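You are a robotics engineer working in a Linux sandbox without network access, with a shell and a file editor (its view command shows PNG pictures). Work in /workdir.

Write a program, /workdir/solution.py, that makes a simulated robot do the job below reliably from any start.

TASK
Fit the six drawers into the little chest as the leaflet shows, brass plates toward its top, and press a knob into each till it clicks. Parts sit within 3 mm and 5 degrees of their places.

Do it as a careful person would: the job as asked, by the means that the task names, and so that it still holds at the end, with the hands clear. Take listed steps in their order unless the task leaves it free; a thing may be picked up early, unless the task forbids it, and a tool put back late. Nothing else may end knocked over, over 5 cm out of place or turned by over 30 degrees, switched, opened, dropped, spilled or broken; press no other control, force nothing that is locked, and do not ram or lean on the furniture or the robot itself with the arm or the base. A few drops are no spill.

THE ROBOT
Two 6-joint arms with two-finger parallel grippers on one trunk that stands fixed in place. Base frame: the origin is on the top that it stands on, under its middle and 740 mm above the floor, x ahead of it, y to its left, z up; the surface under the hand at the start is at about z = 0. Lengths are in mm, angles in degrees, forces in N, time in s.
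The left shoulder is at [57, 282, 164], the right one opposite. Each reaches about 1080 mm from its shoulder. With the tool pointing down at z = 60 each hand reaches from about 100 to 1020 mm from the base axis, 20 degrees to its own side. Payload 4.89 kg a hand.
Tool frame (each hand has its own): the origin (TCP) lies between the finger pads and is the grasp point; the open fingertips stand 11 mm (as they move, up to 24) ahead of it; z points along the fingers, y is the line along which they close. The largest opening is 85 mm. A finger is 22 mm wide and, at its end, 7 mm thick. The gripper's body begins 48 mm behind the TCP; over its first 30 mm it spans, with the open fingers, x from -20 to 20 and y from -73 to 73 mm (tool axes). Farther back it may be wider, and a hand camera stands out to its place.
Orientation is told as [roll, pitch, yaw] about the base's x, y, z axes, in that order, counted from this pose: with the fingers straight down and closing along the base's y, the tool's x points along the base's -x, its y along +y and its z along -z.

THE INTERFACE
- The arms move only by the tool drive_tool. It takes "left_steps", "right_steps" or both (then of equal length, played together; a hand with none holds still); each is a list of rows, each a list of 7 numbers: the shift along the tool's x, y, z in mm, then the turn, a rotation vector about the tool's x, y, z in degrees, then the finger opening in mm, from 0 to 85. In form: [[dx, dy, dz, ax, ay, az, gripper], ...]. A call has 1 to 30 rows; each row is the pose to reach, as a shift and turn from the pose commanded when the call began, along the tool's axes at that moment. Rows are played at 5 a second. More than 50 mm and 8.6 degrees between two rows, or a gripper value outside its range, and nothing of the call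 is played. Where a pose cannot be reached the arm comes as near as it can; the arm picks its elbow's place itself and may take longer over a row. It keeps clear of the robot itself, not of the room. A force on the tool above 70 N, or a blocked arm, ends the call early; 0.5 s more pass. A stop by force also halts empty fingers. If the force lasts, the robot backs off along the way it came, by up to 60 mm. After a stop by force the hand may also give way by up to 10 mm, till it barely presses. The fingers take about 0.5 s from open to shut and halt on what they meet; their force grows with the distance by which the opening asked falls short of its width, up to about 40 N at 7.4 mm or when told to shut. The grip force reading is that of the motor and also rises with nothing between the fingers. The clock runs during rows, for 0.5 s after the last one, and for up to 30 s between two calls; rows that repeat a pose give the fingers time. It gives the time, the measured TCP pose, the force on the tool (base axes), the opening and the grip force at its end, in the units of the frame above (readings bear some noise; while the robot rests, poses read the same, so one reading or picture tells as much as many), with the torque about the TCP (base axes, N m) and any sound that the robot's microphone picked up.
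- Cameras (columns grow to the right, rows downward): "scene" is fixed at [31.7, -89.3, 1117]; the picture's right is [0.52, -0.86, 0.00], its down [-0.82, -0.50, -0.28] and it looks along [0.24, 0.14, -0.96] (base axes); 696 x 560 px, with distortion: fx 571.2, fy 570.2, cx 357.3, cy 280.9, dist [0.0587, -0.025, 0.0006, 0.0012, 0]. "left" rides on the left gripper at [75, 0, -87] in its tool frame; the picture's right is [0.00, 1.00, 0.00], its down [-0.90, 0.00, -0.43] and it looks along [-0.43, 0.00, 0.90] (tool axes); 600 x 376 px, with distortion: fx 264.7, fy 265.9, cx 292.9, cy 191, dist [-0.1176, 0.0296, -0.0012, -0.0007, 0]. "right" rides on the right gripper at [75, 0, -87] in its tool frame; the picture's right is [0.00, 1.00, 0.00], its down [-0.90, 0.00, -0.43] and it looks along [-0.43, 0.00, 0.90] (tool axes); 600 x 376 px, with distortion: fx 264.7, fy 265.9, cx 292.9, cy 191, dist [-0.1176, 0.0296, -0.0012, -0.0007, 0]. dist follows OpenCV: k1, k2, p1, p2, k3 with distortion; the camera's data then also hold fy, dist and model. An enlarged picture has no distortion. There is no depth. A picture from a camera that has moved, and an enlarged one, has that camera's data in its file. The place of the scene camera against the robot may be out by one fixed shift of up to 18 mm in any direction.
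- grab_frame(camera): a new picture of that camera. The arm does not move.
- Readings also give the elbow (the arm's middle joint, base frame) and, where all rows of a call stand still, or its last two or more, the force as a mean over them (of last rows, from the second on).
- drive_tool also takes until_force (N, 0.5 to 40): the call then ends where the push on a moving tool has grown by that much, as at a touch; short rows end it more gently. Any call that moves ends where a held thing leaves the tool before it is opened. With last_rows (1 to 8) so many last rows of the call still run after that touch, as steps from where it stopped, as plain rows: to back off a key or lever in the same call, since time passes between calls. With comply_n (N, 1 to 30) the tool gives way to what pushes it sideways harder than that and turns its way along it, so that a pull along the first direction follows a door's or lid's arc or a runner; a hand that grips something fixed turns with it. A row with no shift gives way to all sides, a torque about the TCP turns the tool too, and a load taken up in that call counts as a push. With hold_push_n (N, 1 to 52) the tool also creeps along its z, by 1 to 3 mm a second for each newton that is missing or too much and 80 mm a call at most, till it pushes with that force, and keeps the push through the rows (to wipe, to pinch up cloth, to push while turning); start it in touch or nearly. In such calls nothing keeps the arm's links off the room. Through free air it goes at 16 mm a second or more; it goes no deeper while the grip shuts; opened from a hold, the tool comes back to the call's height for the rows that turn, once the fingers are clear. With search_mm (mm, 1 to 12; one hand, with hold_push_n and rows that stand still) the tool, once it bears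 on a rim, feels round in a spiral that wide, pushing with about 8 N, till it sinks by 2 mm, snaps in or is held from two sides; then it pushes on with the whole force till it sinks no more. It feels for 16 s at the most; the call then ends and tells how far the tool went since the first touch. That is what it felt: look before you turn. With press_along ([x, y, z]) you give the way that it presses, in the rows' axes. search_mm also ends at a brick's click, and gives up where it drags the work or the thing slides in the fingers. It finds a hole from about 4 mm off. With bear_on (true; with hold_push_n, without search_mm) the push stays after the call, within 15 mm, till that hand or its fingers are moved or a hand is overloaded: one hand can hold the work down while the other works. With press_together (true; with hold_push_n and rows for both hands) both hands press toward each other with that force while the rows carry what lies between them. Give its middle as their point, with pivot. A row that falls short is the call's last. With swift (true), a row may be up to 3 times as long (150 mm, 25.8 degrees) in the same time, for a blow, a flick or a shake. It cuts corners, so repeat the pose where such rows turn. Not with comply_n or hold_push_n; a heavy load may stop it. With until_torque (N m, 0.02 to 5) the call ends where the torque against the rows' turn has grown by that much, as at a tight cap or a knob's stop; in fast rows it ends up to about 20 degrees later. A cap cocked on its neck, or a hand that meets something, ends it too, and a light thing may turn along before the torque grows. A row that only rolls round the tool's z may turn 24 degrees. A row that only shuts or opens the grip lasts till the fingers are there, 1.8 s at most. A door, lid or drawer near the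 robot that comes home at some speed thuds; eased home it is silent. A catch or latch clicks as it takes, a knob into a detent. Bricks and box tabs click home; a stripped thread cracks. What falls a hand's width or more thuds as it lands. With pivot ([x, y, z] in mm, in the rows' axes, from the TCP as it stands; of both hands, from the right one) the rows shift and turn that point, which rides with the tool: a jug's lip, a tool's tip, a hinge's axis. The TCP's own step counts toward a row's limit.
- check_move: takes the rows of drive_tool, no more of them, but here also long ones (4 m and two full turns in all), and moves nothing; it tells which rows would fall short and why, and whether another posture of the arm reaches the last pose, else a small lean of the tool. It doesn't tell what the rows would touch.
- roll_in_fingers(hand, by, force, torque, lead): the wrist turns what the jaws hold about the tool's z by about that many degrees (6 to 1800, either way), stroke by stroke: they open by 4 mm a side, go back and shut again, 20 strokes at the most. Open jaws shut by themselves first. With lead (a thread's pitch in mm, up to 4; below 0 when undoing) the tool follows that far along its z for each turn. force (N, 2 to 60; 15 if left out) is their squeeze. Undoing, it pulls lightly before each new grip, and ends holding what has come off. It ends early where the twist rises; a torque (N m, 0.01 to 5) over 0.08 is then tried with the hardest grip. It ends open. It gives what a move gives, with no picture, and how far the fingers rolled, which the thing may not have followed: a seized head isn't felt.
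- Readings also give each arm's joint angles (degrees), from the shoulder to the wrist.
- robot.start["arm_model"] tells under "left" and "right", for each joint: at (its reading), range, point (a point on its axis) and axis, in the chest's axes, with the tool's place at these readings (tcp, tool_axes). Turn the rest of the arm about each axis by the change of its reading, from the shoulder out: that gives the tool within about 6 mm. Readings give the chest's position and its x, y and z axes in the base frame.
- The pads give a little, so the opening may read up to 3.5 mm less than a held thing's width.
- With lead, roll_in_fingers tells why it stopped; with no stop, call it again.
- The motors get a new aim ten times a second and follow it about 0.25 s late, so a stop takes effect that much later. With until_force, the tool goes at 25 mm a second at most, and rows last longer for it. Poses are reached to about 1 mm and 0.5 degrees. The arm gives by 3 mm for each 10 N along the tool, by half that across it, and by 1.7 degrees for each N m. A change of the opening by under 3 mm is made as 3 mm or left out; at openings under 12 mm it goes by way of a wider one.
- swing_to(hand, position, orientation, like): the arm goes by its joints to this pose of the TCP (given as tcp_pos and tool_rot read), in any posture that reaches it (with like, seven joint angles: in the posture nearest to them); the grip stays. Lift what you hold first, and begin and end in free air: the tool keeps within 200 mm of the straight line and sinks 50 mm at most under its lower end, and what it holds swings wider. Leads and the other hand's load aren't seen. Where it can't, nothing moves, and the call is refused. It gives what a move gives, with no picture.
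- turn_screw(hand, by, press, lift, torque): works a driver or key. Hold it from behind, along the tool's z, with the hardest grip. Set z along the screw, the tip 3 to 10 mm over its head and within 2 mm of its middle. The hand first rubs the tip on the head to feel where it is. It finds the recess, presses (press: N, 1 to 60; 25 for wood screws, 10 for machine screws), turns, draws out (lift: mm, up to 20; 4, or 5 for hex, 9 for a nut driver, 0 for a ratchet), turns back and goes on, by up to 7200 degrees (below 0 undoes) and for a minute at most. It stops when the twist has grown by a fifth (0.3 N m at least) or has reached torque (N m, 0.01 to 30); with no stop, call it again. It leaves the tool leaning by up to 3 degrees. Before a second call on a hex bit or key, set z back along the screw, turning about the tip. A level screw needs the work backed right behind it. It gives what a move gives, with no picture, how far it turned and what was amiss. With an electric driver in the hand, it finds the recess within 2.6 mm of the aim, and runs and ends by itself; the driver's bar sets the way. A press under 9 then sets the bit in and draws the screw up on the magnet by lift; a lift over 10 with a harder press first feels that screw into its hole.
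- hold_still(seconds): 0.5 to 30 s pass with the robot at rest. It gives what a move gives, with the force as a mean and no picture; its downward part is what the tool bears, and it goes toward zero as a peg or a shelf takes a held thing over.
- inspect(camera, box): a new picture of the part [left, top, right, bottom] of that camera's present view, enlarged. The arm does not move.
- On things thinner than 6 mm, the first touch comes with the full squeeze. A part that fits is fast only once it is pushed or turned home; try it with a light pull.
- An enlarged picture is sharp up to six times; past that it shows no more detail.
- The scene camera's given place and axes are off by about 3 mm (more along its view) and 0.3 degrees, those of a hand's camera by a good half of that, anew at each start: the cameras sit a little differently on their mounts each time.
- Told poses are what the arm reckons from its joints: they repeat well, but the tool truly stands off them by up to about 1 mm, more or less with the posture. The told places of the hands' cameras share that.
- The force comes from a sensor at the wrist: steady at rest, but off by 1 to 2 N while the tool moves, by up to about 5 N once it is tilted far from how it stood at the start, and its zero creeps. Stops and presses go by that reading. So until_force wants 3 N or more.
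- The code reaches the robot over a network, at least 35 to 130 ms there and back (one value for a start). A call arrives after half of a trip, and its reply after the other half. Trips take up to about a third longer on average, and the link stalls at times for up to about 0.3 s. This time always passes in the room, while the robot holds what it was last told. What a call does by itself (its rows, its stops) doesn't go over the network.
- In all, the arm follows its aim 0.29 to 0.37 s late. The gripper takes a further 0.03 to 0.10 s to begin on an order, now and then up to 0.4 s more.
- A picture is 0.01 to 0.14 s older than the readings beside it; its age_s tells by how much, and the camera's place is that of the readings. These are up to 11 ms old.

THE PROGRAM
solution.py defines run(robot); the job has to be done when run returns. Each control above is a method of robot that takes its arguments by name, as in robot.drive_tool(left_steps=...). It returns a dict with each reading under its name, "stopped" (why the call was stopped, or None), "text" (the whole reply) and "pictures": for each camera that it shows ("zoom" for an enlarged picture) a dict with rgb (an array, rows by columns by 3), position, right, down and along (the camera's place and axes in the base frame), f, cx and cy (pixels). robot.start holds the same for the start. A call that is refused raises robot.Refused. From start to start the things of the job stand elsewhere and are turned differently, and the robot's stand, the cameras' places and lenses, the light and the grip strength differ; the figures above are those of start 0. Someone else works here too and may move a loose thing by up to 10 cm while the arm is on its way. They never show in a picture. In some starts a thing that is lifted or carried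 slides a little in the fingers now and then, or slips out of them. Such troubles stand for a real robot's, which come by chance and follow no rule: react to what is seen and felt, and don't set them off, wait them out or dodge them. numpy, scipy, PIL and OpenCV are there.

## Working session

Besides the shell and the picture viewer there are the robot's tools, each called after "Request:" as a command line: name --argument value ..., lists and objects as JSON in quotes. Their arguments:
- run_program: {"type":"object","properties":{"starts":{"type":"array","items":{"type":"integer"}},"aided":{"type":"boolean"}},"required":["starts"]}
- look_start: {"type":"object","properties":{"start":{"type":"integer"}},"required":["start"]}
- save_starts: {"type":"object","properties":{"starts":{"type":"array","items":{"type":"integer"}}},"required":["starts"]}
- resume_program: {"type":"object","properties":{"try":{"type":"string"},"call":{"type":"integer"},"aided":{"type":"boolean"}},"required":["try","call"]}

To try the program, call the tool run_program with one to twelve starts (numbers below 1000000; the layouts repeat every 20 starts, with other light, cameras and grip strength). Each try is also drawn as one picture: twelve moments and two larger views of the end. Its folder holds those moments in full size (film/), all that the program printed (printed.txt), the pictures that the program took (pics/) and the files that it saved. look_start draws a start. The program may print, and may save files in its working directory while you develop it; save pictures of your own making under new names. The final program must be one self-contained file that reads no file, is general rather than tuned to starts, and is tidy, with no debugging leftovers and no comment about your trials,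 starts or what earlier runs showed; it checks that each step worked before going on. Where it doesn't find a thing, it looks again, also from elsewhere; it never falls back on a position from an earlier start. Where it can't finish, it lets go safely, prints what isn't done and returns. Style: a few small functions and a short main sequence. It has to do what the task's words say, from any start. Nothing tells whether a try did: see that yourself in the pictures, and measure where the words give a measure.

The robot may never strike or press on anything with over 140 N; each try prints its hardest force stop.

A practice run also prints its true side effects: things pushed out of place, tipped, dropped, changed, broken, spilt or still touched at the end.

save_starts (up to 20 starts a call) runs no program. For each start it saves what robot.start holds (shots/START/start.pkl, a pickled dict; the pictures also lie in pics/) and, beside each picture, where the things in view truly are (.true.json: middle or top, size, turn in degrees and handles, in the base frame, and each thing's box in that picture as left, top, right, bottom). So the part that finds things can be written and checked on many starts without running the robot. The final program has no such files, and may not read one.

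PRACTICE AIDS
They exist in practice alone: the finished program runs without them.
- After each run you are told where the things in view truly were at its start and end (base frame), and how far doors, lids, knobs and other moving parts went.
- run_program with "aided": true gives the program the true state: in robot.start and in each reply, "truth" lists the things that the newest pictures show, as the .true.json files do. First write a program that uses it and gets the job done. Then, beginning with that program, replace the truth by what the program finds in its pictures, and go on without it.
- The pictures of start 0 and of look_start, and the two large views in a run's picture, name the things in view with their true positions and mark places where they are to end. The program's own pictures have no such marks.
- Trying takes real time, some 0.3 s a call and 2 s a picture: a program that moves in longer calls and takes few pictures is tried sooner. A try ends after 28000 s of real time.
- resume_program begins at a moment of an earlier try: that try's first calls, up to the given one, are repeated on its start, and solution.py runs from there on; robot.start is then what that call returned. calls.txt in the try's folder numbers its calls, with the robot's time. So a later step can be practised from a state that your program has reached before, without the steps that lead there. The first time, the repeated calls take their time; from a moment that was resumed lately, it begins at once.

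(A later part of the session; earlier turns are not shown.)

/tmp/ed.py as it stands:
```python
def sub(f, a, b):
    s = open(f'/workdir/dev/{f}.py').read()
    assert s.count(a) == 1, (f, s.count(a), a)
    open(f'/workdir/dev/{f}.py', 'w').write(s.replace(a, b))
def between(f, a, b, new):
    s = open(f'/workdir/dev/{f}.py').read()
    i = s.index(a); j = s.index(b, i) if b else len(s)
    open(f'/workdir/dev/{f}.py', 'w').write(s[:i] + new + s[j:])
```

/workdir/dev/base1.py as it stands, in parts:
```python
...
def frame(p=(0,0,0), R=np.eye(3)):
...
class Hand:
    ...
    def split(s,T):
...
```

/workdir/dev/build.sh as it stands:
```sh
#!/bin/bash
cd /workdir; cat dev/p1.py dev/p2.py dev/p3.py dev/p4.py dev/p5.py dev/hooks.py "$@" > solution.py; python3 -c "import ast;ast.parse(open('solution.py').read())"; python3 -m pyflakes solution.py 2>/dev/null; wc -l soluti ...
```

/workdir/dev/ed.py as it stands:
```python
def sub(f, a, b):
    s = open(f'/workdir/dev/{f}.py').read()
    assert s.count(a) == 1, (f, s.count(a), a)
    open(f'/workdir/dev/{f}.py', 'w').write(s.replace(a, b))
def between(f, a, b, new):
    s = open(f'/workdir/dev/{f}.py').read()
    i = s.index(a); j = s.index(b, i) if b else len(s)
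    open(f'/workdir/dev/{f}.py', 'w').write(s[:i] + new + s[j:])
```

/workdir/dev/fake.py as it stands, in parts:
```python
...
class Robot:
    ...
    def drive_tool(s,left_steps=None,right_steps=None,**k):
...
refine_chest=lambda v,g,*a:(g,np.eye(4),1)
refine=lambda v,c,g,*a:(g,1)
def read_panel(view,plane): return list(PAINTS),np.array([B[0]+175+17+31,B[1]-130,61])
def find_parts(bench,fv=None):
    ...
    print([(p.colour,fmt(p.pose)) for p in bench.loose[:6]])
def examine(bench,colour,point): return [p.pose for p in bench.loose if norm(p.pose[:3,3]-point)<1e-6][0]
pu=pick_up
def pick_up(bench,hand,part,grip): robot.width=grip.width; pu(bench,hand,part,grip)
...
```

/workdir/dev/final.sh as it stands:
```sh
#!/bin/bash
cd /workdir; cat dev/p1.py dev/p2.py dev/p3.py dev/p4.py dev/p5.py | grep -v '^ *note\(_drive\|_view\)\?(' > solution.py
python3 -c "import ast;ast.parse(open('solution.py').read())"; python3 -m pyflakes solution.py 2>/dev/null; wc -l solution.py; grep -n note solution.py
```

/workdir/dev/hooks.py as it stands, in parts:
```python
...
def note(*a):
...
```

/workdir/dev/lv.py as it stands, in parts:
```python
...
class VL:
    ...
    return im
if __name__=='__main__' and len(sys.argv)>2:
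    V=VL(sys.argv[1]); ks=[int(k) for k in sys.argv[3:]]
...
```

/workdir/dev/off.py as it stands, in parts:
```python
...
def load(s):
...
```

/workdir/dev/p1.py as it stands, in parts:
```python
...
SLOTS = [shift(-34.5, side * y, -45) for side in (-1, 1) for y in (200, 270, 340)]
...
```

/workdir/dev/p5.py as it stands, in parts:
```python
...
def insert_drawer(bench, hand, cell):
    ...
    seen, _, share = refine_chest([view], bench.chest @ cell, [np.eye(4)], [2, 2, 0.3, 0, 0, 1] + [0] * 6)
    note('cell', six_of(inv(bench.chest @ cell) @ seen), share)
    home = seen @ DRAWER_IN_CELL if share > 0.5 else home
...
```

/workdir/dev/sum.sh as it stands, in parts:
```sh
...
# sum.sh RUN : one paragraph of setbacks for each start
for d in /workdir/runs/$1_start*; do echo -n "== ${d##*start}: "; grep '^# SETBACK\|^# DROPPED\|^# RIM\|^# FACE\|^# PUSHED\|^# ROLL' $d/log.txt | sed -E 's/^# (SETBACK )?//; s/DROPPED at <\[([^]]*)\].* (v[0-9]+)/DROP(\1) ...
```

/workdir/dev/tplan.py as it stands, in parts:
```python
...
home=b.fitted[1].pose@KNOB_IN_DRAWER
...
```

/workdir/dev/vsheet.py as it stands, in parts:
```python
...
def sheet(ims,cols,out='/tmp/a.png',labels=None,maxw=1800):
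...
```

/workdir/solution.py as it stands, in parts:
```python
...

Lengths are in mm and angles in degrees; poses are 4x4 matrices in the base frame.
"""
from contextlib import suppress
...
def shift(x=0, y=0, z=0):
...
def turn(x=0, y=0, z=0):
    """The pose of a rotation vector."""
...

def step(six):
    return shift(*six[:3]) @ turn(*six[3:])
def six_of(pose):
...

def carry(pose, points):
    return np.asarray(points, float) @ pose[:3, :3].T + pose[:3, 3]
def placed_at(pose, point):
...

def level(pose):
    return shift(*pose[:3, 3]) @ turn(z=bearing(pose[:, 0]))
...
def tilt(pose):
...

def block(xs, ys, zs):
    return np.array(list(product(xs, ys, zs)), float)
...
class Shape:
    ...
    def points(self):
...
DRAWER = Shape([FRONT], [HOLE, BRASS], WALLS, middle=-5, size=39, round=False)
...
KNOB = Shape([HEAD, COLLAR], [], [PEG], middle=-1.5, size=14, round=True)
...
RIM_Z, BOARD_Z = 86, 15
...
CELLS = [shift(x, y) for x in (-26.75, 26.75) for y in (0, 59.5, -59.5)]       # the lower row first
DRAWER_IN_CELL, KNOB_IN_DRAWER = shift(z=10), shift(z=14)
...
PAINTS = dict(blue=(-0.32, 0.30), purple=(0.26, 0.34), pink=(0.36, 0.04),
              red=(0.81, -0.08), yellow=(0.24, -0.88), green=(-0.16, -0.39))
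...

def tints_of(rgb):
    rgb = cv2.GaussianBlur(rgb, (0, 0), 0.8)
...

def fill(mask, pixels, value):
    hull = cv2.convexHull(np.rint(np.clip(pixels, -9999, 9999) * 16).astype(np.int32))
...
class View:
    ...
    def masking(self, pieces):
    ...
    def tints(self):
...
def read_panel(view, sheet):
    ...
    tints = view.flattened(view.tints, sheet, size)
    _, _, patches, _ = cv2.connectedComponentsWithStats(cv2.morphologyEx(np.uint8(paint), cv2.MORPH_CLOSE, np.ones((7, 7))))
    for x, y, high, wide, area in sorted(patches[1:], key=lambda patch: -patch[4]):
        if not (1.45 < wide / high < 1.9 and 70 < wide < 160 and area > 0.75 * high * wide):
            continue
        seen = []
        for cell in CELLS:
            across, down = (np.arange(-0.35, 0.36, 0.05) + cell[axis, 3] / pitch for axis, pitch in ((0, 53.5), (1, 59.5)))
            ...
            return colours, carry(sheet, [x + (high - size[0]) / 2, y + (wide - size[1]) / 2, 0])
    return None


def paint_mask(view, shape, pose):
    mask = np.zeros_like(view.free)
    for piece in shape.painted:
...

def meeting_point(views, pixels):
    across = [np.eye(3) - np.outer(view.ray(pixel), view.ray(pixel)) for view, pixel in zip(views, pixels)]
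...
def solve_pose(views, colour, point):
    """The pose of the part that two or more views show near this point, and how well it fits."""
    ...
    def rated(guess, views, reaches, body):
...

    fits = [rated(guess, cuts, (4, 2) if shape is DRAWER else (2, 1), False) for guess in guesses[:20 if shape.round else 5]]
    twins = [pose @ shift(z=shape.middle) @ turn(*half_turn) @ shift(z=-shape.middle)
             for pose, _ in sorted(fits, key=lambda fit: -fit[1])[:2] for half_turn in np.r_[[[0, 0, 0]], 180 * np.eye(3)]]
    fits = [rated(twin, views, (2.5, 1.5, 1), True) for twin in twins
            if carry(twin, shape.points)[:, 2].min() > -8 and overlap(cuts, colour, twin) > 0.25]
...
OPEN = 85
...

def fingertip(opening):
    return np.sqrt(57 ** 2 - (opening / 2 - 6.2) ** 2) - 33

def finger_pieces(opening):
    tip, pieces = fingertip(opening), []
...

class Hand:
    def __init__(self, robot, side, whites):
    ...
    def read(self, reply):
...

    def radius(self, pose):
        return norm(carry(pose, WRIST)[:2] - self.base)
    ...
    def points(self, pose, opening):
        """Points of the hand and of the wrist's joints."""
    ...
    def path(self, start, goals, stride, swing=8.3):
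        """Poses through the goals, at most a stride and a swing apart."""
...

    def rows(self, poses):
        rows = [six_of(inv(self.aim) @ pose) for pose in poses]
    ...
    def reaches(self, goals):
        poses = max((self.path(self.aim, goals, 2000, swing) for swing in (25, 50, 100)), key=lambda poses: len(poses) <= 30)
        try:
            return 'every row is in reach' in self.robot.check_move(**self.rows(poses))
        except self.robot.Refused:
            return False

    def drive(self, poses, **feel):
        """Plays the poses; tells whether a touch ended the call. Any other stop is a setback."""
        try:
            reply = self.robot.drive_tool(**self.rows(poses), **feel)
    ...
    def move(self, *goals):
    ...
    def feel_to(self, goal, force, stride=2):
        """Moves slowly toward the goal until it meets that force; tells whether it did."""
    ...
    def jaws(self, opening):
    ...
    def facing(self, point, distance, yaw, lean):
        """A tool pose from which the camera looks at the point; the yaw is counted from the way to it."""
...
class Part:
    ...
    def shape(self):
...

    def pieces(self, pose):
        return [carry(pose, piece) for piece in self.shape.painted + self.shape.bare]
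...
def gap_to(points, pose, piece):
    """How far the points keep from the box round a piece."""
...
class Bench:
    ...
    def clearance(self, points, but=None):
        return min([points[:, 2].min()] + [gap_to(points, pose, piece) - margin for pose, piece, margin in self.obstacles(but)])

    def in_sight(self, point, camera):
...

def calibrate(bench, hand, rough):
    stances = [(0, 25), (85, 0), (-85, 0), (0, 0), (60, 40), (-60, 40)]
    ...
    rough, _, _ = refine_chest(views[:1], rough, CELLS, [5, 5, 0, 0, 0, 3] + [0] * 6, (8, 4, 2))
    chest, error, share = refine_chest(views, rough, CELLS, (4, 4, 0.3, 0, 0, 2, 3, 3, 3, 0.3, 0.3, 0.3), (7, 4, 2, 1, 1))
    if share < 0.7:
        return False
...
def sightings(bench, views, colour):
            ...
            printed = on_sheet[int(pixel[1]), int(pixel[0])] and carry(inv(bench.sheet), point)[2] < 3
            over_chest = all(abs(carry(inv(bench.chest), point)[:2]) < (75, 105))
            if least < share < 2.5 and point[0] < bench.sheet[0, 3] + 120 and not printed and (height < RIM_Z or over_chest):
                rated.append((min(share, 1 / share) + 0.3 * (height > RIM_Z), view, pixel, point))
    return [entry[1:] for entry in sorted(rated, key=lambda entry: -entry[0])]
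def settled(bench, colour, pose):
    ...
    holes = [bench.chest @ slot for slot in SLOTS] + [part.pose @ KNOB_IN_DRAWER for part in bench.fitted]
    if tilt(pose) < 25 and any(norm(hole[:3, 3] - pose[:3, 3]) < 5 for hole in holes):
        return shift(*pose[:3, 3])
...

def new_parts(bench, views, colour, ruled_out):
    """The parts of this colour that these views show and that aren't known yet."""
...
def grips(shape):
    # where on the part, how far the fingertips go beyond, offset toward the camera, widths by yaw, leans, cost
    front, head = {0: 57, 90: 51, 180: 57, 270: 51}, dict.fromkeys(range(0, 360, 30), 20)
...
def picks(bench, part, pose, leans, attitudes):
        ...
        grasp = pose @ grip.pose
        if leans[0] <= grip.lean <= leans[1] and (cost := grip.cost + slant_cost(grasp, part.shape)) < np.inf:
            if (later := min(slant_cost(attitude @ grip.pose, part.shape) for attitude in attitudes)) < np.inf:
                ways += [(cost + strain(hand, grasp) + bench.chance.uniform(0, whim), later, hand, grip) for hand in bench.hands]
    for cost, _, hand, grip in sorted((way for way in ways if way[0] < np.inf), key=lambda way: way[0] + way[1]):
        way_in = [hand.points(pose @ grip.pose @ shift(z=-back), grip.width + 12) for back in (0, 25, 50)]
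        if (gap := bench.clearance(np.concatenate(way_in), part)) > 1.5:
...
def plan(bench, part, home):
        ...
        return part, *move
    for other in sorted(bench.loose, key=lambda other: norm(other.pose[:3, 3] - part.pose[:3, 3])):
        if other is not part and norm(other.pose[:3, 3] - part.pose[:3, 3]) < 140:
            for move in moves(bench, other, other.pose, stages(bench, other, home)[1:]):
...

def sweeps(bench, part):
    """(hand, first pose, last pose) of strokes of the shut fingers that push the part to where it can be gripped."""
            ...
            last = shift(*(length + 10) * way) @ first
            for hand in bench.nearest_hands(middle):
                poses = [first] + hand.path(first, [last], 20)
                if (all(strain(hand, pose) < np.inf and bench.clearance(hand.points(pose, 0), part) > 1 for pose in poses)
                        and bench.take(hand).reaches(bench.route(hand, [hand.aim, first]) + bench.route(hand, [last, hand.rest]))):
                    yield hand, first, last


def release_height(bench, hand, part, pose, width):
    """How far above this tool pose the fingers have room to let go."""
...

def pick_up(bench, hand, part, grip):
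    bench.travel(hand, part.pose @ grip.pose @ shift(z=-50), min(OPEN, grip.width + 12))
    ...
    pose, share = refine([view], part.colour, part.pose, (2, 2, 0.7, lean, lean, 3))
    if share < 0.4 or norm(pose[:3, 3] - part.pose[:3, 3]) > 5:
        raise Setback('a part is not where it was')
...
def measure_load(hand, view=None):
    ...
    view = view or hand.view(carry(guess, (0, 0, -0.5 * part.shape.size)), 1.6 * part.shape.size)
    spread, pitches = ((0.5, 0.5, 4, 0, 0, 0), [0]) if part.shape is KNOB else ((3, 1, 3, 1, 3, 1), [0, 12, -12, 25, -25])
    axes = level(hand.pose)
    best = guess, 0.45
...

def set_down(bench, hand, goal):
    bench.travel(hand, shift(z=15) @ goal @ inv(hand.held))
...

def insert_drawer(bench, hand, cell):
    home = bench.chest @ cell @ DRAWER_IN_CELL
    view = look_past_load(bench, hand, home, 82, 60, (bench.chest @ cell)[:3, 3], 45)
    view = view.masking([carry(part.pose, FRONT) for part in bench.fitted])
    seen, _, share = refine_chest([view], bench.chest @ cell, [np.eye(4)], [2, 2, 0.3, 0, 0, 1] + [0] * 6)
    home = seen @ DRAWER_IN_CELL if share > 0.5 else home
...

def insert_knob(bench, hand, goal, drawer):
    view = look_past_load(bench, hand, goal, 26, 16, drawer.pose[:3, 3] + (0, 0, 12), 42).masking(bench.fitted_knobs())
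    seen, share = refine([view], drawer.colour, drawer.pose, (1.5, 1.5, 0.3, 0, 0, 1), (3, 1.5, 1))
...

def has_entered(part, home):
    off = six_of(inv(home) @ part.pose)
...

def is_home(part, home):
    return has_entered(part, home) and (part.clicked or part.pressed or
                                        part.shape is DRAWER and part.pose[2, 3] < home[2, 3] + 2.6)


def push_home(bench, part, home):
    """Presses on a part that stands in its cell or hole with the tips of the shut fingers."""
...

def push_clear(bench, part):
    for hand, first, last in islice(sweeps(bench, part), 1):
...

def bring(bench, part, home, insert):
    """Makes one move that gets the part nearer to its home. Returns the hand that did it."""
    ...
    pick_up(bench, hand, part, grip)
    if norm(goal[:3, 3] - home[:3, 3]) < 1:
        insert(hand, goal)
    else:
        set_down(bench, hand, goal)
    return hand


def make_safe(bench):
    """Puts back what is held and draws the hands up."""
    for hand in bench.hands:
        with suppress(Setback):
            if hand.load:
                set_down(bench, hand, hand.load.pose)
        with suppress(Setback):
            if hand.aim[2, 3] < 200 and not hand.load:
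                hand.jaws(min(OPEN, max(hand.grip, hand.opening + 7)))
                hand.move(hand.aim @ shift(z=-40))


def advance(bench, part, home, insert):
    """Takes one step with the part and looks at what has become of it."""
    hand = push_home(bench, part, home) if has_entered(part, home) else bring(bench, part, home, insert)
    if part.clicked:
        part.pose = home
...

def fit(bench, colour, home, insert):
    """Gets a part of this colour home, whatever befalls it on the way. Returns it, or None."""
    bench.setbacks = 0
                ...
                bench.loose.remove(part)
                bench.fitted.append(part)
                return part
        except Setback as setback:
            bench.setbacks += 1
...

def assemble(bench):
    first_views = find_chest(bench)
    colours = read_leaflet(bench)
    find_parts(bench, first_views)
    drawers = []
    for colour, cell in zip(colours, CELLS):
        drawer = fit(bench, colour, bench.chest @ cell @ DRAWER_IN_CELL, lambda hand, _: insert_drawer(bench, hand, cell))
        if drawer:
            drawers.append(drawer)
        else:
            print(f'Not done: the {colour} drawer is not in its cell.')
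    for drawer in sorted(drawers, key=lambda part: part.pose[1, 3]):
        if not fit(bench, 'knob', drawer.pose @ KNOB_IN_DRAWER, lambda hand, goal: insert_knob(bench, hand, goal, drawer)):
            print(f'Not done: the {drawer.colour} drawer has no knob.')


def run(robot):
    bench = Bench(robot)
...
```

```bash
cd /workdir; mkdir -p dev/bak; cp dev/p?.py dev/bak/; cat > /tmp/e8.py <<'E'
exec(open('/workdir/dev/ed.py').read())
def doc(f, head, text):
    indent = ' ' * (len(head) - len(head.lstrip()) + 4)
    sub(f, head + '\n', head + '\n' + indent + '"""' + text + '"""\n')

sub('p1','''Lengths are in mm and angles in degrees; poses are 4x4 matrices in the base frame.
''','''The hand cameras find the chest, read the leaflet and locate each part by fitting its outline to the pictures.
Each part is then picked, measured in the fingers, felt into its place and checked; one that has moved or fallen
is looked for again and, if need be, regripped.

Lengths are in mm and angles in degrees; poses are 4x4 matrices in the base frame.
''')
doc('p1','def step(six):','The pose of a shift and a rotation vector; six_of undoes it.')
doc('p1','def carry(pose, points):',"Points given in the pose's frame, in the frame outside.")
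doc('p1','def level(pose):','The pose with its z straight up.')
doc('p1','def block(xs, ys, zs):','The corners of a box.')

# p2
doc('p2','def tints_of(rgb):',"Each pixel's colour apart from its brightness.")
doc('p2','def fill(mask, pixels, value):','Paints the convex hull of the pixels.')

# p3
sub('p3','''    _, _, patches, _ = cv2.connectedComponentsWithStats(cv2.morphologyEx(np.uint8(paint), cv2.MORPH_CLOSE, np.ones((7, 7))))
''','''    paint = cv2.morphologyEx(np.uint8(paint), cv2.MORPH_CLOSE, np.ones((7, 7)))
    _, _, patches, _ = cv2.connectedComponentsWithStats(paint)
''')
between('p3','''        seen = []
        for cell in CELLS:''','''def paint_mask(''','''        panel = tints[y:y + wide, x:x + high]
        if colours := cell_colours(panel):
            return colours, carry(sheet, [x + (high - size[0]) / 2, y + (wide - size[1]) / 2, 0])
    return None


''')
sub('p3','''        panel = tints[y:y + wide, x:x + high]
        if colours := cell_colours(panel):
''','''        if colours := cell_colours(tints[y:y + wide, x:x + high]):
''')
sub('p3','''def read_panel(''','''def cell_colours(panel):
    """The six paints, each once, that best match the tints of the cells in a drawing of the chest's front."""
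    seen, inner = [], np.arange(-0.35, 0.36, 0.05)
    for cell in CELLS:
        rows = panel.shape[0] * (0.5 + (inner + np.sign(cell[1, 3])) / 3)
        columns = panel.shape[1] * (0.5 + (inner + np.sign(cell[0, 3]) / 2) / 2)
        seen.append(np.median(panel[np.ix_(np.int32(rows), np.int32(columns))], axis=(0, 1)))

    def misfit(colours):
        return norm(np.array(seen) - [PAINTS[colour] for colour in colours], axis=1)

    colours = min(permutations(PAINTS), key=lambda colours: (misfit(colours) ** 2).sum())
    return colours if misfit(colours).max() < 0.4 else None


def read_panel(''')
sub('p3','''        if not (1.45 < wide / high < 1.9 and 70 < wide < 160 and area > 0.75 * high * wide):
            continue
        if colours := cell_colours(tints[y:y + wide, x:x + high]):
            return''','''        if 1.45 < wide / high < 1.9 and 70 < wide < 160 and area > 0.75 * high * wide:
            if colours := cell_colours(tints[y:y + wide, x:x + high]):
                return''')
doc('p3','def paint_mask(view, shape, pose):',"1 where a part at this pose would show its colour.")
doc('p3','def meeting_point(views, pixels):','The point nearest to the rays through these pixels.')
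between('p3','''    fits = [rated(guess, cuts''','''    fits = [rated(twin''','''    count, reaches = (20, (2, 1)) if shape is KNOB else (5, (4, 2))
    fits = sorted((rated(guess, cuts, reaches, False) for guess in guesses[:count]), key=lambda fit: -fit[1])
    twins = [pose @ shift(z=shape.middle) @ turn(*half_turn) @ shift(z=-shape.middle)       # their paint looks alike
             for pose, _ in fits[:2] for half_turn in np.r_[[[0, 0, 0]], 180 * np.eye(3)]]
''')

# p4
doc('p4','def fingertip(opening):','How far the fingertips stand ahead of the TCP.')
doc('p4','def finger_pieces(opening):',"The fingers and their linkages as convex pieces in the tool's frame.")
doc('p4','class Hand:','One arm with its gripper and camera.')
doc('p4','    def radius(self, pose):',"How far the wrist is from the arm's base.")
doc('p4','    def rows(self, poses):','The poses as an argument of drive_tool.')
sub('p4','''        poses = max((self.path(self.aim, goals, 2000, swing) for swing in (25, 50, 100)), key=lambda poses: len(poses) <= 30)
''','''        """Whether the arm can go through these poses."""
        paths = (self.path(self.aim, goals, 2000, swing) for swing in (25, 50, 100))
        poses = max(paths, key=lambda poses: len(poses) <= 30)
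''')

# p5
sub('p5','''        return min([points[:, 2].min()] + [gap_to(points, pose, piece) - margin for pose, piece, margin in self.obstacles(but)])
''','''        """How far the points keep from the table and all on it."""
        gaps = [gap_to(points, pose, piece) - margin for pose, piece, margin in self.obstacles(but)]
        return min([points[:, 2].min(), *gaps])
''')
doc('p5','def calibrate(bench, hand, rough):',"Measures the chest's pose together with this camera's mount; tells whether the pictures fit.")
sub('p5','''    chest, error, share = refine_chest(views, rough, CELLS, (4, 4, 0.3, 0, 0, 2, 3, 3, 3, 0.3, 0.3, 0.3), (7, 4, 2, 1, 1))
''','''    spread = [4, 4, 0.3, 0, 0, 2] + [3, 3, 3, 0.3, 0.3, 0.3]
    chest, error, share = refine_chest(views, rough, CELLS, spread, (7, 4, 2, 1, 1))
''')
sub('p5','''            over_chest = all(abs(carry(inv(bench.chest), point)[:2]) < (75, 105))
            if least < share < 2.5 and point[0] < bench.sheet[0, 3] + 120 and not printed and (height < RIM_Z or over_chest):
''','''            borne = height < RIM_Z or all(abs(carry(inv(bench.chest), point)[:2]) < (75, 105))
            if least < share < 2.5 and point[0] < bench.sheet[0, 3] + 120 and borne and not printed:
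''')
between('p5','''def examine(''','''def new_parts(''','''def close_views(bench, point, distance, half):
    """Views of the point from many sides, by the nearer hand first."""
    stances = [(65, 0), (-65, 0), (0, 48), (0, 25), (0, -5), (70, 45), (-70, 45), (140, 0), (-140, 0), (0, 70)]
    for hand in bench.nearest_hands(point):
        clear = [way for way in stances if bench.in_sight(point, hand.facing(point, distance, *way) @ hand.mount)]
        for view in bench.views(hand, point, distance, half, clear):
            yield view.masking(bench.fitted_knobs())


def examine(bench, colour, point):
    """Looks at a place from several sides; the pose of the part of this colour there, or None."""
    distance, half, good = (200, 70, 0.72) if colour == 'knob' else (240, 95, 0.8)
    views, best, bench.searching = [], (None, 0.55), colour != 'knob'
    for view in islice(close_views(bench, point, distance, half), 4):
        views.append(view)
        if len(views) > 1:
            pose, fit = solve_pose(views[-3:], colour, point)
            note('examine', colour, point, len(views), pose, fit)
            best = (pose, fit) if fit > best[1] - 0.05 else best
            if (fit > good and tilt(pose) < 4) if len(views) == 2 else (fit > good or pose is None):
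                break
    bench.searching = False
    return None if best[0] is None else settled(bench, colour, best[0])


''')
sub('p5','''    # where on the part, how far''','''    """All the ways in which the fingers can hold a part."""
    # where on the part, how far''')
sub('p5','''        if leans[0] <= grip.lean <= leans[1] and (cost := grip.cost + slant_cost(grasp, part.shape)) < np.inf:
            if (later := min(slant_cost(attitude @ grip.pose, part.shape) for attitude in attitudes)) < np.inf:
                ways += [(cost + strain(hand, grasp) + bench.chance.uniform(0, whim), later, hand, grip) for hand in bench.hands]
''','''        if leans[0] <= grip.lean <= leans[1] and (cost := grip.cost + slant_cost(grasp, part.shape)) < np.inf:
            if (later := min(slant_cost(attitude @ grip.pose, part.shape) for attitude in attitudes)) < np.inf:
                ways += [(cost + strain(hand, grasp) + bench.chance.uniform(0, whim), later, hand, grip)
                         for hand in bench.hands]
''')
between('p5','''            for hand in bench.nearest_hands(middle):
                poses = [first]''','''def release_height(''','''            for hand in bench.nearest_hands(middle):
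                if can_sweep(bench, hand, part, first, last):
                    yield hand, first, last


''')
sub('p5','''def sweeps(''','''def can_sweep(bench, hand, part, first, last):
    poses = [first] + hand.path(first, [last], 20)
    if any(strain(hand, pose) == np.inf or bench.clearance(hand.points(pose, 0), part) < 1 for pose in poses):
        return False
    return bench.take(hand).reaches(bench.route(hand, [hand.aim, first]) + bench.route(hand, [last, hand.rest]))


def sweeps(''')
sub('p5','''    spread, pitches = ((0.5, 0.5, 4, 0, 0, 0), [0]) if part.shape is KNOB else ((3, 1, 3, 1, 3, 1), [0, 12, -12, 25, -25])
''','''    spread = (0.5, 0.5, 4, 0, 0, 0) if part.shape is KNOB else (3, 1, 3, 1, 3, 1)
    pitches = [0] if part.shape is KNOB else [0, 12, -12, 25, -25]
''')
doc('p5','def pick_up(bench, hand, part, grip):','Looks at the part once more from just above it, grips it and lifts it.')
doc('p5','def set_down(bench, hand, goal):','Lowers the load at the goal until it touches, and lets go.')
doc('p5','def push_clear(bench, part):','Nudges a part that lies too close to something to be gripped.')
sub('p5','def insert_drawer(bench, hand, cell):\n    home = bench.chest @ cell @ DRAWER_IN_CELL\n','''def insert_drawer(bench, hand, home):
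    """Lowers the held drawer into its cell; where it meets the rim, it tries again a little aside."""
    cell = home @ inv(DRAWER_IN_CELL)
''')
sub('p5',"82, 60, (bench.chest @ cell)[:3, 3], 45)","82, 60, cell[:3, 3], 45)")
sub('p5',"refine_chest([view], bench.chest @ cell, [np.eye(4)]","refine_chest([view], cell, [np.eye(4)]")
sub('p5',"six_of(inv(bench.chest @ cell) @ seen)","six_of(inv(cell) @ seen)")
sub('p5','def insert_knob(bench, hand, goal, drawer):\n','''def insert_knob(bench, hand, goal):
    """Puts the held knob's peg into the drawer at the goal and presses until it clicks."""
    drawer = min((part for part in bench.fitted if part.shape is DRAWER), key=lambda part: part.distance(goal))
''')
sub('p5','''    def pieces(self, pose):''','''    def distance(self, pose):
        return norm(pose[:3, 3] - self.pose[:3, 3])

    def pieces(self, pose):''')
sub('p5','''key=lambda other: norm(other.pose[:3, 3] - part.pose[:3, 3])):
        if other is not part and norm(other.pose[:3, 3] - part.pose[:3, 3]) < 140:''','''key=lambda other: other.distance(part.pose)):
        if other is not part and other.distance(part.pose) < 140:''')
sub('p5',"norm(pose[:3, 3] - part.pose[:3, 3]) > 5","part.distance(pose) > 5")
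sub('p5',"any(norm(hole[:3, 3] - pose[:3, 3]) < 5 for hole in holes)","any(norm(hole[:3, 3] - pose[:3, 3]) < 5 for hole in holes)")
doc('p5','def has_entered(part, home):','Whether the part stands in its cell or hole, though perhaps not all the way.')
between('p5','def is_home(','def push_home(','''def is_home(part, home):
    flush = part.shape is DRAWER and part.pose[2, 3] < home[2, 3] + 2.6
    return has_entered(part, home) and (flush or part.clicked or part.pressed)


''')
sub('p5',"def bring(bench, part, home, insert):","def bring(bench, part, home):")
sub('p5','''    if norm(goal[:3, 3] - home[:3, 3]) < 1:
        insert(hand, goal)
    else:
        set_down(bench, hand, goal)
''','''    if norm(goal[:3, 3] - home[:3, 3]) > 1:
        set_down(bench, hand, goal)
    elif part.shape is KNOB:
        insert_knob(bench, hand, goal)
    else:
        insert_drawer(bench, hand, goal)
''')
sub('p5',"def advance(bench, part, home, insert):","def advance(bench, part, home):")
sub('p5',"else bring(bench, part, home, insert)","else bring(bench, part, home)")
sub('p5',"def fit(bench, colour, home, insert):","def fit(bench, colour, home):")
sub('p5',"advance(bench, part, home, insert)","advance(bench, part, home)")
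between('p5','def make_safe(','def advance(','''def make_safe(bench):
    """Puts back what is held, or else puts it down where it is, and draws the hands up."""
    for hand in bench.hands:
        with suppress(Setback):
            if hand.load:
                set_down(bench, hand, hand.load.pose)
        with suppress(Setback):
            if hand.load:
                hand.feel_to(placed_at(hand.aim, [*hand.aim[:2, 3], 25]), 5, 14)
                let_go(hand)
            elif hand.aim[2, 3] < 200:
                hand.jaws(min(OPEN, max(hand.grip, hand.opening + 7)))
                hand.move(hand.aim @ shift(z=-40))


''')
between('p5','def assemble(','def run(','''def assemble(bench):
    """The leaflet's steps: the lower row of drawers, the top row, the knobs."""
    first_views = find_chest(bench)
    colours = read_leaflet(bench)
    find_parts(bench, first_views)
    for colour, cell in zip(colours, CELLS):
        if not fit(bench, colour, bench.chest @ cell @ DRAWER_IN_CELL):
            print(f'Not done: the {colour} drawer is not in its cell.')
    for drawer in sorted(bench.fitted, key=lambda part: part.pose[1, 3]):
        if not fit(bench, 'knob', drawer.pose @ KNOB_IN_DRAWER):
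            print(f'Not done: the {drawer.colour} drawer has no knob.')


''')
sub('p5','whatever befalls it on the way. Returns it, or None."""','whatever befalls it on the way. Tells whether it is there."""')
sub('p5','''                bench.fitted.append(part)
                return part
''','''                bench.fitted.append(part)
                return True
''')
sub('p5','''                    break
    return None


def assemble''','''                    break
    return False


def assemble''')
sub('p5','''def make_safe(bench):''','''def make_safe(bench):''')
sub('p5','''def advance(bench''','''# ---------------------------------------------------------------- the job

def advance(bench''')
E
python3 /tmp/e8.py; dev/final.sh; awk 'length>120{print FILENAME": "FNR": "$0}' solution.py; dev/build.sh; python3 dev/fake.py 0 | tail -2; python3 dev/tplan.py 1 2>&1 | cut -c1-140
```

```text
1438 solution.py
1513 solution.py
cpu 22 setbacks 0
414.0999999999997 308 67
132 NO GRIP 3.9s [('right', '<[284.5 -104.6 44.0] yaw -90 tilt 25>v', '[334.5 -104.6 44.0]')] 14.1s
far side of chest NO GRIP 3.6s [('left', '<[387.5 15.6 45.0] yaw -180 tilt 0>', '[387.5 105.6 45.0]')] 32.0s
beside rack NO GRIP 3.1s [('left', '<[280.3 262.6 54.0] yaw -210 tilt 0>', '[305.3 305.9 54.0]')] 3.8s
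beside rack 2 NO GRIP 2.9s [('left', '<[266.2 284.8 55.0] yaw -240 tilt 0>', '[309.5 309.8 55.0]')] 6.1s
beside chest 66 NO GRIP 3.4s [('left', '<[326.8 150.0 43.8] yaw 90 tilt 25>v', '[236.8 150.0 43.8]')] 21.0s
gutter NO GRIP 4.9s [] 49.1s
gutter mid NO GRIP 6.2s [] 44.2s
gutter high NO GRIP 4.9s [('right', '<[558.5 -69.2 43.2] yaw -0 tilt 0>', '[558.5 -239.2 43.2]')] 26.6s
gutter 66 NO GRIP 4.5s [] 35.5s
between rack and chest NO GRIP 3.7s [('left', '<[235.6 211.0 55.0] yaw 60 tilt 0>', '[278.9 186.0 55.0]')] 4.5s
feet NO GRIP 3.9s [('left', '<[201.5 5.4 43.8] yaw -180 tilt 25>v', '[201.5 95.4 43.8]')] 39.6s
corner NO GRIP 4.9s [] 28.5s
```

```bash
cd /workdir; cat > /tmp/t3.py <<'E'
exec(open('/workdir/dev/lv.py').read().replace("__main__","x"))
import glob,re
for d in sorted(glob.glob('/workdir/runs/01[56]_start*')):
    l=[l for l in open(d+'/log.txt') if l.startswith('# leaflet')][0]
    cols=l.split('[')[1].split(']')[0].split(); p=[float(x) for x in l.split('[')[2].split(']')[0].split()]; k=int(l.split()[-1][1:])
    V=VL(d.split('/')[-1]); r=read_panel(V[k],shift(*p)@turn(y=-63)@shift(15,20,0))
    print(d[-12:], list(r[0])==cols, np.round(r[1]-p), cols if d.endswith('0') else '', end='; ')
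E
python3 /tmp/t3.py; sed -n '/^def find_chest/,/^# ---.*choosing/p' dev/p5.py | grep -v '^ *note' | head -150
```

```text
015_start140 True [0. 0. 0.] ['purple', 'blue', 'pink', 'yellow', 'red', 'green']; 015_start141 True [0. 0. 0.] ; 015_start142 True [-0.  0. -0.] ; 015_start143 True [0. 0. 0.] ; 015_start144 True [ 0. -0.  0.] ; 015_start145 True [0. 0. 0.] ; 015_start146 True [0. 0. 0.] ; 015_start147 True [0. 0. 0.] ; 015_start148 True [ 0. -0.  0.] ; 015_start150 True [0. 0. 0.] ['purple', 'blue', 'pink', 'yellow', 'red', 'green']; 015_start152 True [ 0. -0.  0.] ; 015_start157 True [0. 0. 0.] ; 016_start141 True [-0.  0. -0.] ; 016_start142 True [0. 0. 0.] ; 016_start143 True [0. 0. 0.] ; 016_start149 True [0. 0. 0.] ; 016_start151 True [-0. -0. -0.] ; 016_start153 True [0. 0. 0.] ; 016_start154 True [0. 0. 0.] ; 016_start155 True [0. 0. 0.] ; 016_start156 True [0. 0. 0.] ; 016_start158 True [0. 0. 0.] ; 016_start159 True [0. 0. 0.] ; 016_start161 True [ 0. -0.  0.] ; def find_chest(bench):
    """Finds the chest, and sets each camera's colours and mount by looking at it from three sides."""
    for hand in bench.hands:
        hand.move(placed_at(hand.aim, [*hand.aim[:2, 3], 400]))
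    seen = []
    for hand in bench.hands:
        views = bench.overview(hand)
        hand.cast = colour_cast(views)
        seen += [replace(view, cast=hand.cast) for view in views]
    for views in chain([seen], bench.surveys()):
        rough = spot_chest(views)
        if rough is not None and all(calibrate(bench, hand, rough) for hand in bench.hands[::-1]):
            bench.whites += [carry(bench.chest, piece) for piece in FIXTURES[1:]]
            return [replace(view) for view in seen]
    raise Setback('the chest was not found')


def calibrate(bench, hand, rough):
    """Measures the chest's pose together with this camera's mount; tells whether the pictures fit."""
    stances = [(0, 25), (85, 0), (-85, 0), (0, 0), (60, 40), (-60, 40)]
    views = list(islice(bench.views(hand, rough[:3, 3], 240, 100, stances), 3))
    if len(views) < 2:
        return False
    rough, _, _ = refine_chest(views[:1], rough, CELLS, [5, 5, 0, 0, 0, 3] + [0] * 6, (8, 4, 2))
    spread = [4, 4, 0.3, 0, 0, 2] + [3, 3, 3, 0.3, 0.3, 0.3]
    chest, error, share = refine_chest(views, rough, CELLS, spread, (7, 4, 2, 1, 1))
    if share < 0.7:
        return False
    hand.mount_error = hand.mount_error @ error
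    bench.chest = chest if bench.chest is None else chest @ step(six_of(inv(chest) @ bench.chest) / 2)
    return True


def read_leaflet(bench):
    """The drawers' colours in the order of CELLS. The leaflet stands beyond the board."""
    foot = np.array([carry(bench.chest, BOARD)[:, 0].max() + 17, bench.chest[1, 3], 0])
    sheet = shift(*foot) @ turn(y=-SHEET_SLOPE) @ shift(x=100)
    for distance, y in product((400, 330), (-130, 0, -260, 130)):
        plane = sheet @ shift(y=y)
        for hand in bench.nearest_hands(plane[:3, 3]):
            for view in bench.views(hand, plane[:3, 3], distance, 0.38 * distance, [(0, -15), (-20 * hand.sign, 5)]):
                if panel := read_panel(view, plane):
                    bench.sheet = placed_at(sheet, view.at_height(view.project(panel[1]), PANEL_Z))
                    bench.whites.append(carry(bench.sheet, SHEET))
                    return panel[0]
    raise Setback('the leaflet could not be read')


def sightings(bench, views, colour):
    """(view, pixel, point) of patches that may be such a part, on the board or the chest; the likeliest first."""
    heights, whole, least = ((30, 105), 320, 0.25) if colour == 'knob' else ((65, 135), 2900, 0.08)
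    rated = []
    for view in views:
        on_sheet = view.covered([carry(bench.sheet, SHEET)])
        for (pixel, area), height in product(view.blobs(colour), heights):
            point = view.at_height(pixel, height)
            share = area / view.scale(point) ** 2 / whole
            printed = on_sheet[int(pixel[1]), int(pixel[0])] and carry(inv(bench.sheet), point)[2] < 3
            borne = height < RIM_Z or all(abs(carry(inv(bench.chest), point)[:2]) < (75, 105))
            if least < share < 2.5 and point[0] < bench.sheet[0, 3] + 120 and borne and not printed:
                rated.append((min(share, 1 / share) + 0.3 * (height > RIM_Z), view, pixel, point))
    return [entry[1:] for entry in sorted(rated, key=lambda entry: -entry[0])]


def settled(bench, colour, pose):
    """The pose made exact where the part rests on a flat side; a knob's y axis is made level."""
    if colour != 'knob':
        return level(pose) if tilt(pose) < 4 else pose
    holes = [bench.chest @ slot for slot in SLOTS] + [part.pose @ KNOB_IN_DRAWER for part in bench.fitted]
    if tilt(pose) < 25 and any(norm(hole[:3, 3] - pose[:3, 3]) < 5 for hole in holes):
        return shift(*pose[:3, 3])
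    slant = 180 if abs(tilt(pose) - 90) > 75 else 90 if abs(tilt(pose) - 90) < 10 else tilt(pose)
    return shift(*pose[:3, 3]) @ turn(z=bearing(pose[:, 2])) @ turn(y=slant)


def close_views(bench, point, distance, half):
    """Views of the point from many sides, by the nearer hand first."""
    stances = [(65, 0), (-65, 0), (0, 48), (0, 25), (0, -5), (70, 45), (-70, 45), (140, 0), (-140, 0), (0, 70)]
    for hand in bench.nearest_hands(point):
        clear = [way for way in stances if bench.in_sight(point, hand.facing(point, distance, *way) @ hand.mount)]
        for view in bench.views(hand, point, distance, half, clear):
            yield view.masking(bench.fitted_knobs())


def examine(bench, colour, point):
    """Looks at a place from several sides; the pose of the part of this colour there, or None."""
    distance, half, good = (200, 70, 0.72) if colour == 'knob' else (240, 95, 0.8)
    views, best, bench.searching = [], (None, 0.55), colour != 'knob'
    for view in islice(close_views(bench, point, distance, half), 4):
        views.append(view)
        if len(views) > 1:
            pose, fit = solve_pose(views[-3:], colour, point)
            best = (pose, fit) if fit > best[1] - 0.05 else best
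            if (fit > good and tilt(pose) < 4) if len(views) == 2 else (fit > good or pose is None):
                break
    bench.searching = False
    return None if best[0] is None else settled(bench, colour, best[0])


def new_parts(bench, views, colour, ruled_out):
    """The parts of this colour that these views show and that aren't known yet."""
    looks = 0
    for view, pixel, point in sightings(bench, views, colour):
        def shows(place, within):
            return norm(view.project(place) - pixel) < within * view.scale(place)

        known = [part.pose[:3, 3] for part in bench.loose + bench.fitted if part.colour == colour]
        if (not bench.lacks(colour) or looks > 2 or any(shows(place, 15) for place in known)
                or any(norm(place - point) < 25 for place in ruled_out)):
            continue
        slots = [bench.chest @ slot for slot in SLOTS if colour == 'knob']
        pose = next((slot for slot in slots if shows(slot[:3, 3], 8)), None)
        if pose is None:
            pose, looks = examine(bench, colour, point), looks + 1
        if pose is None or any(norm(pose[:3, 3] - place) < 12 for place in known):
            ruled_out.append(point)
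        else:
            yield Part(colour, pose)


def find_parts(bench, first_views=()):
    """Learns afresh where the loose parts are. Tells whether all were found."""
    former, bench.loose = [part for part in bench.loose if part.shape is DRAWER], []
    ruled_out = {colour: [] for colour in [*PAINTS, 'knob']}
    for views in chain([first_views] if first_views else [], bench.surveys()):
        for part in former:
            cuts = [view.around(part.pose[:3, 3], 1.4 * DRAWER.size) for view in views]
            if bench.lacks(part.colour) and any(overlap([cut], part.colour, part.pose) > 0.8 for cut in cuts):
                bench.loose.append(part)
        for colour, places in ruled_out.items():
            for part in new_parts(bench, views, colour, places):
                bench.loose.append(part)
        if not any(map(bench.lacks, ruled_out)):
            return True
    return False


# ---------------------------------------------------------------- choosing a grip
```

```bash
cd /workdir; python3 - <<'E'
exec(open('/workdir/dev/ed.py').read())
sub('p5',"for slot in SLOTS if colour == 'knob']\n        pose = next","for slot in SLOTS if colour == 'knob' and bench.setbacks < 3]\n        pose = next")
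E
dev/build.sh
```

```text
1513 solution.py
```

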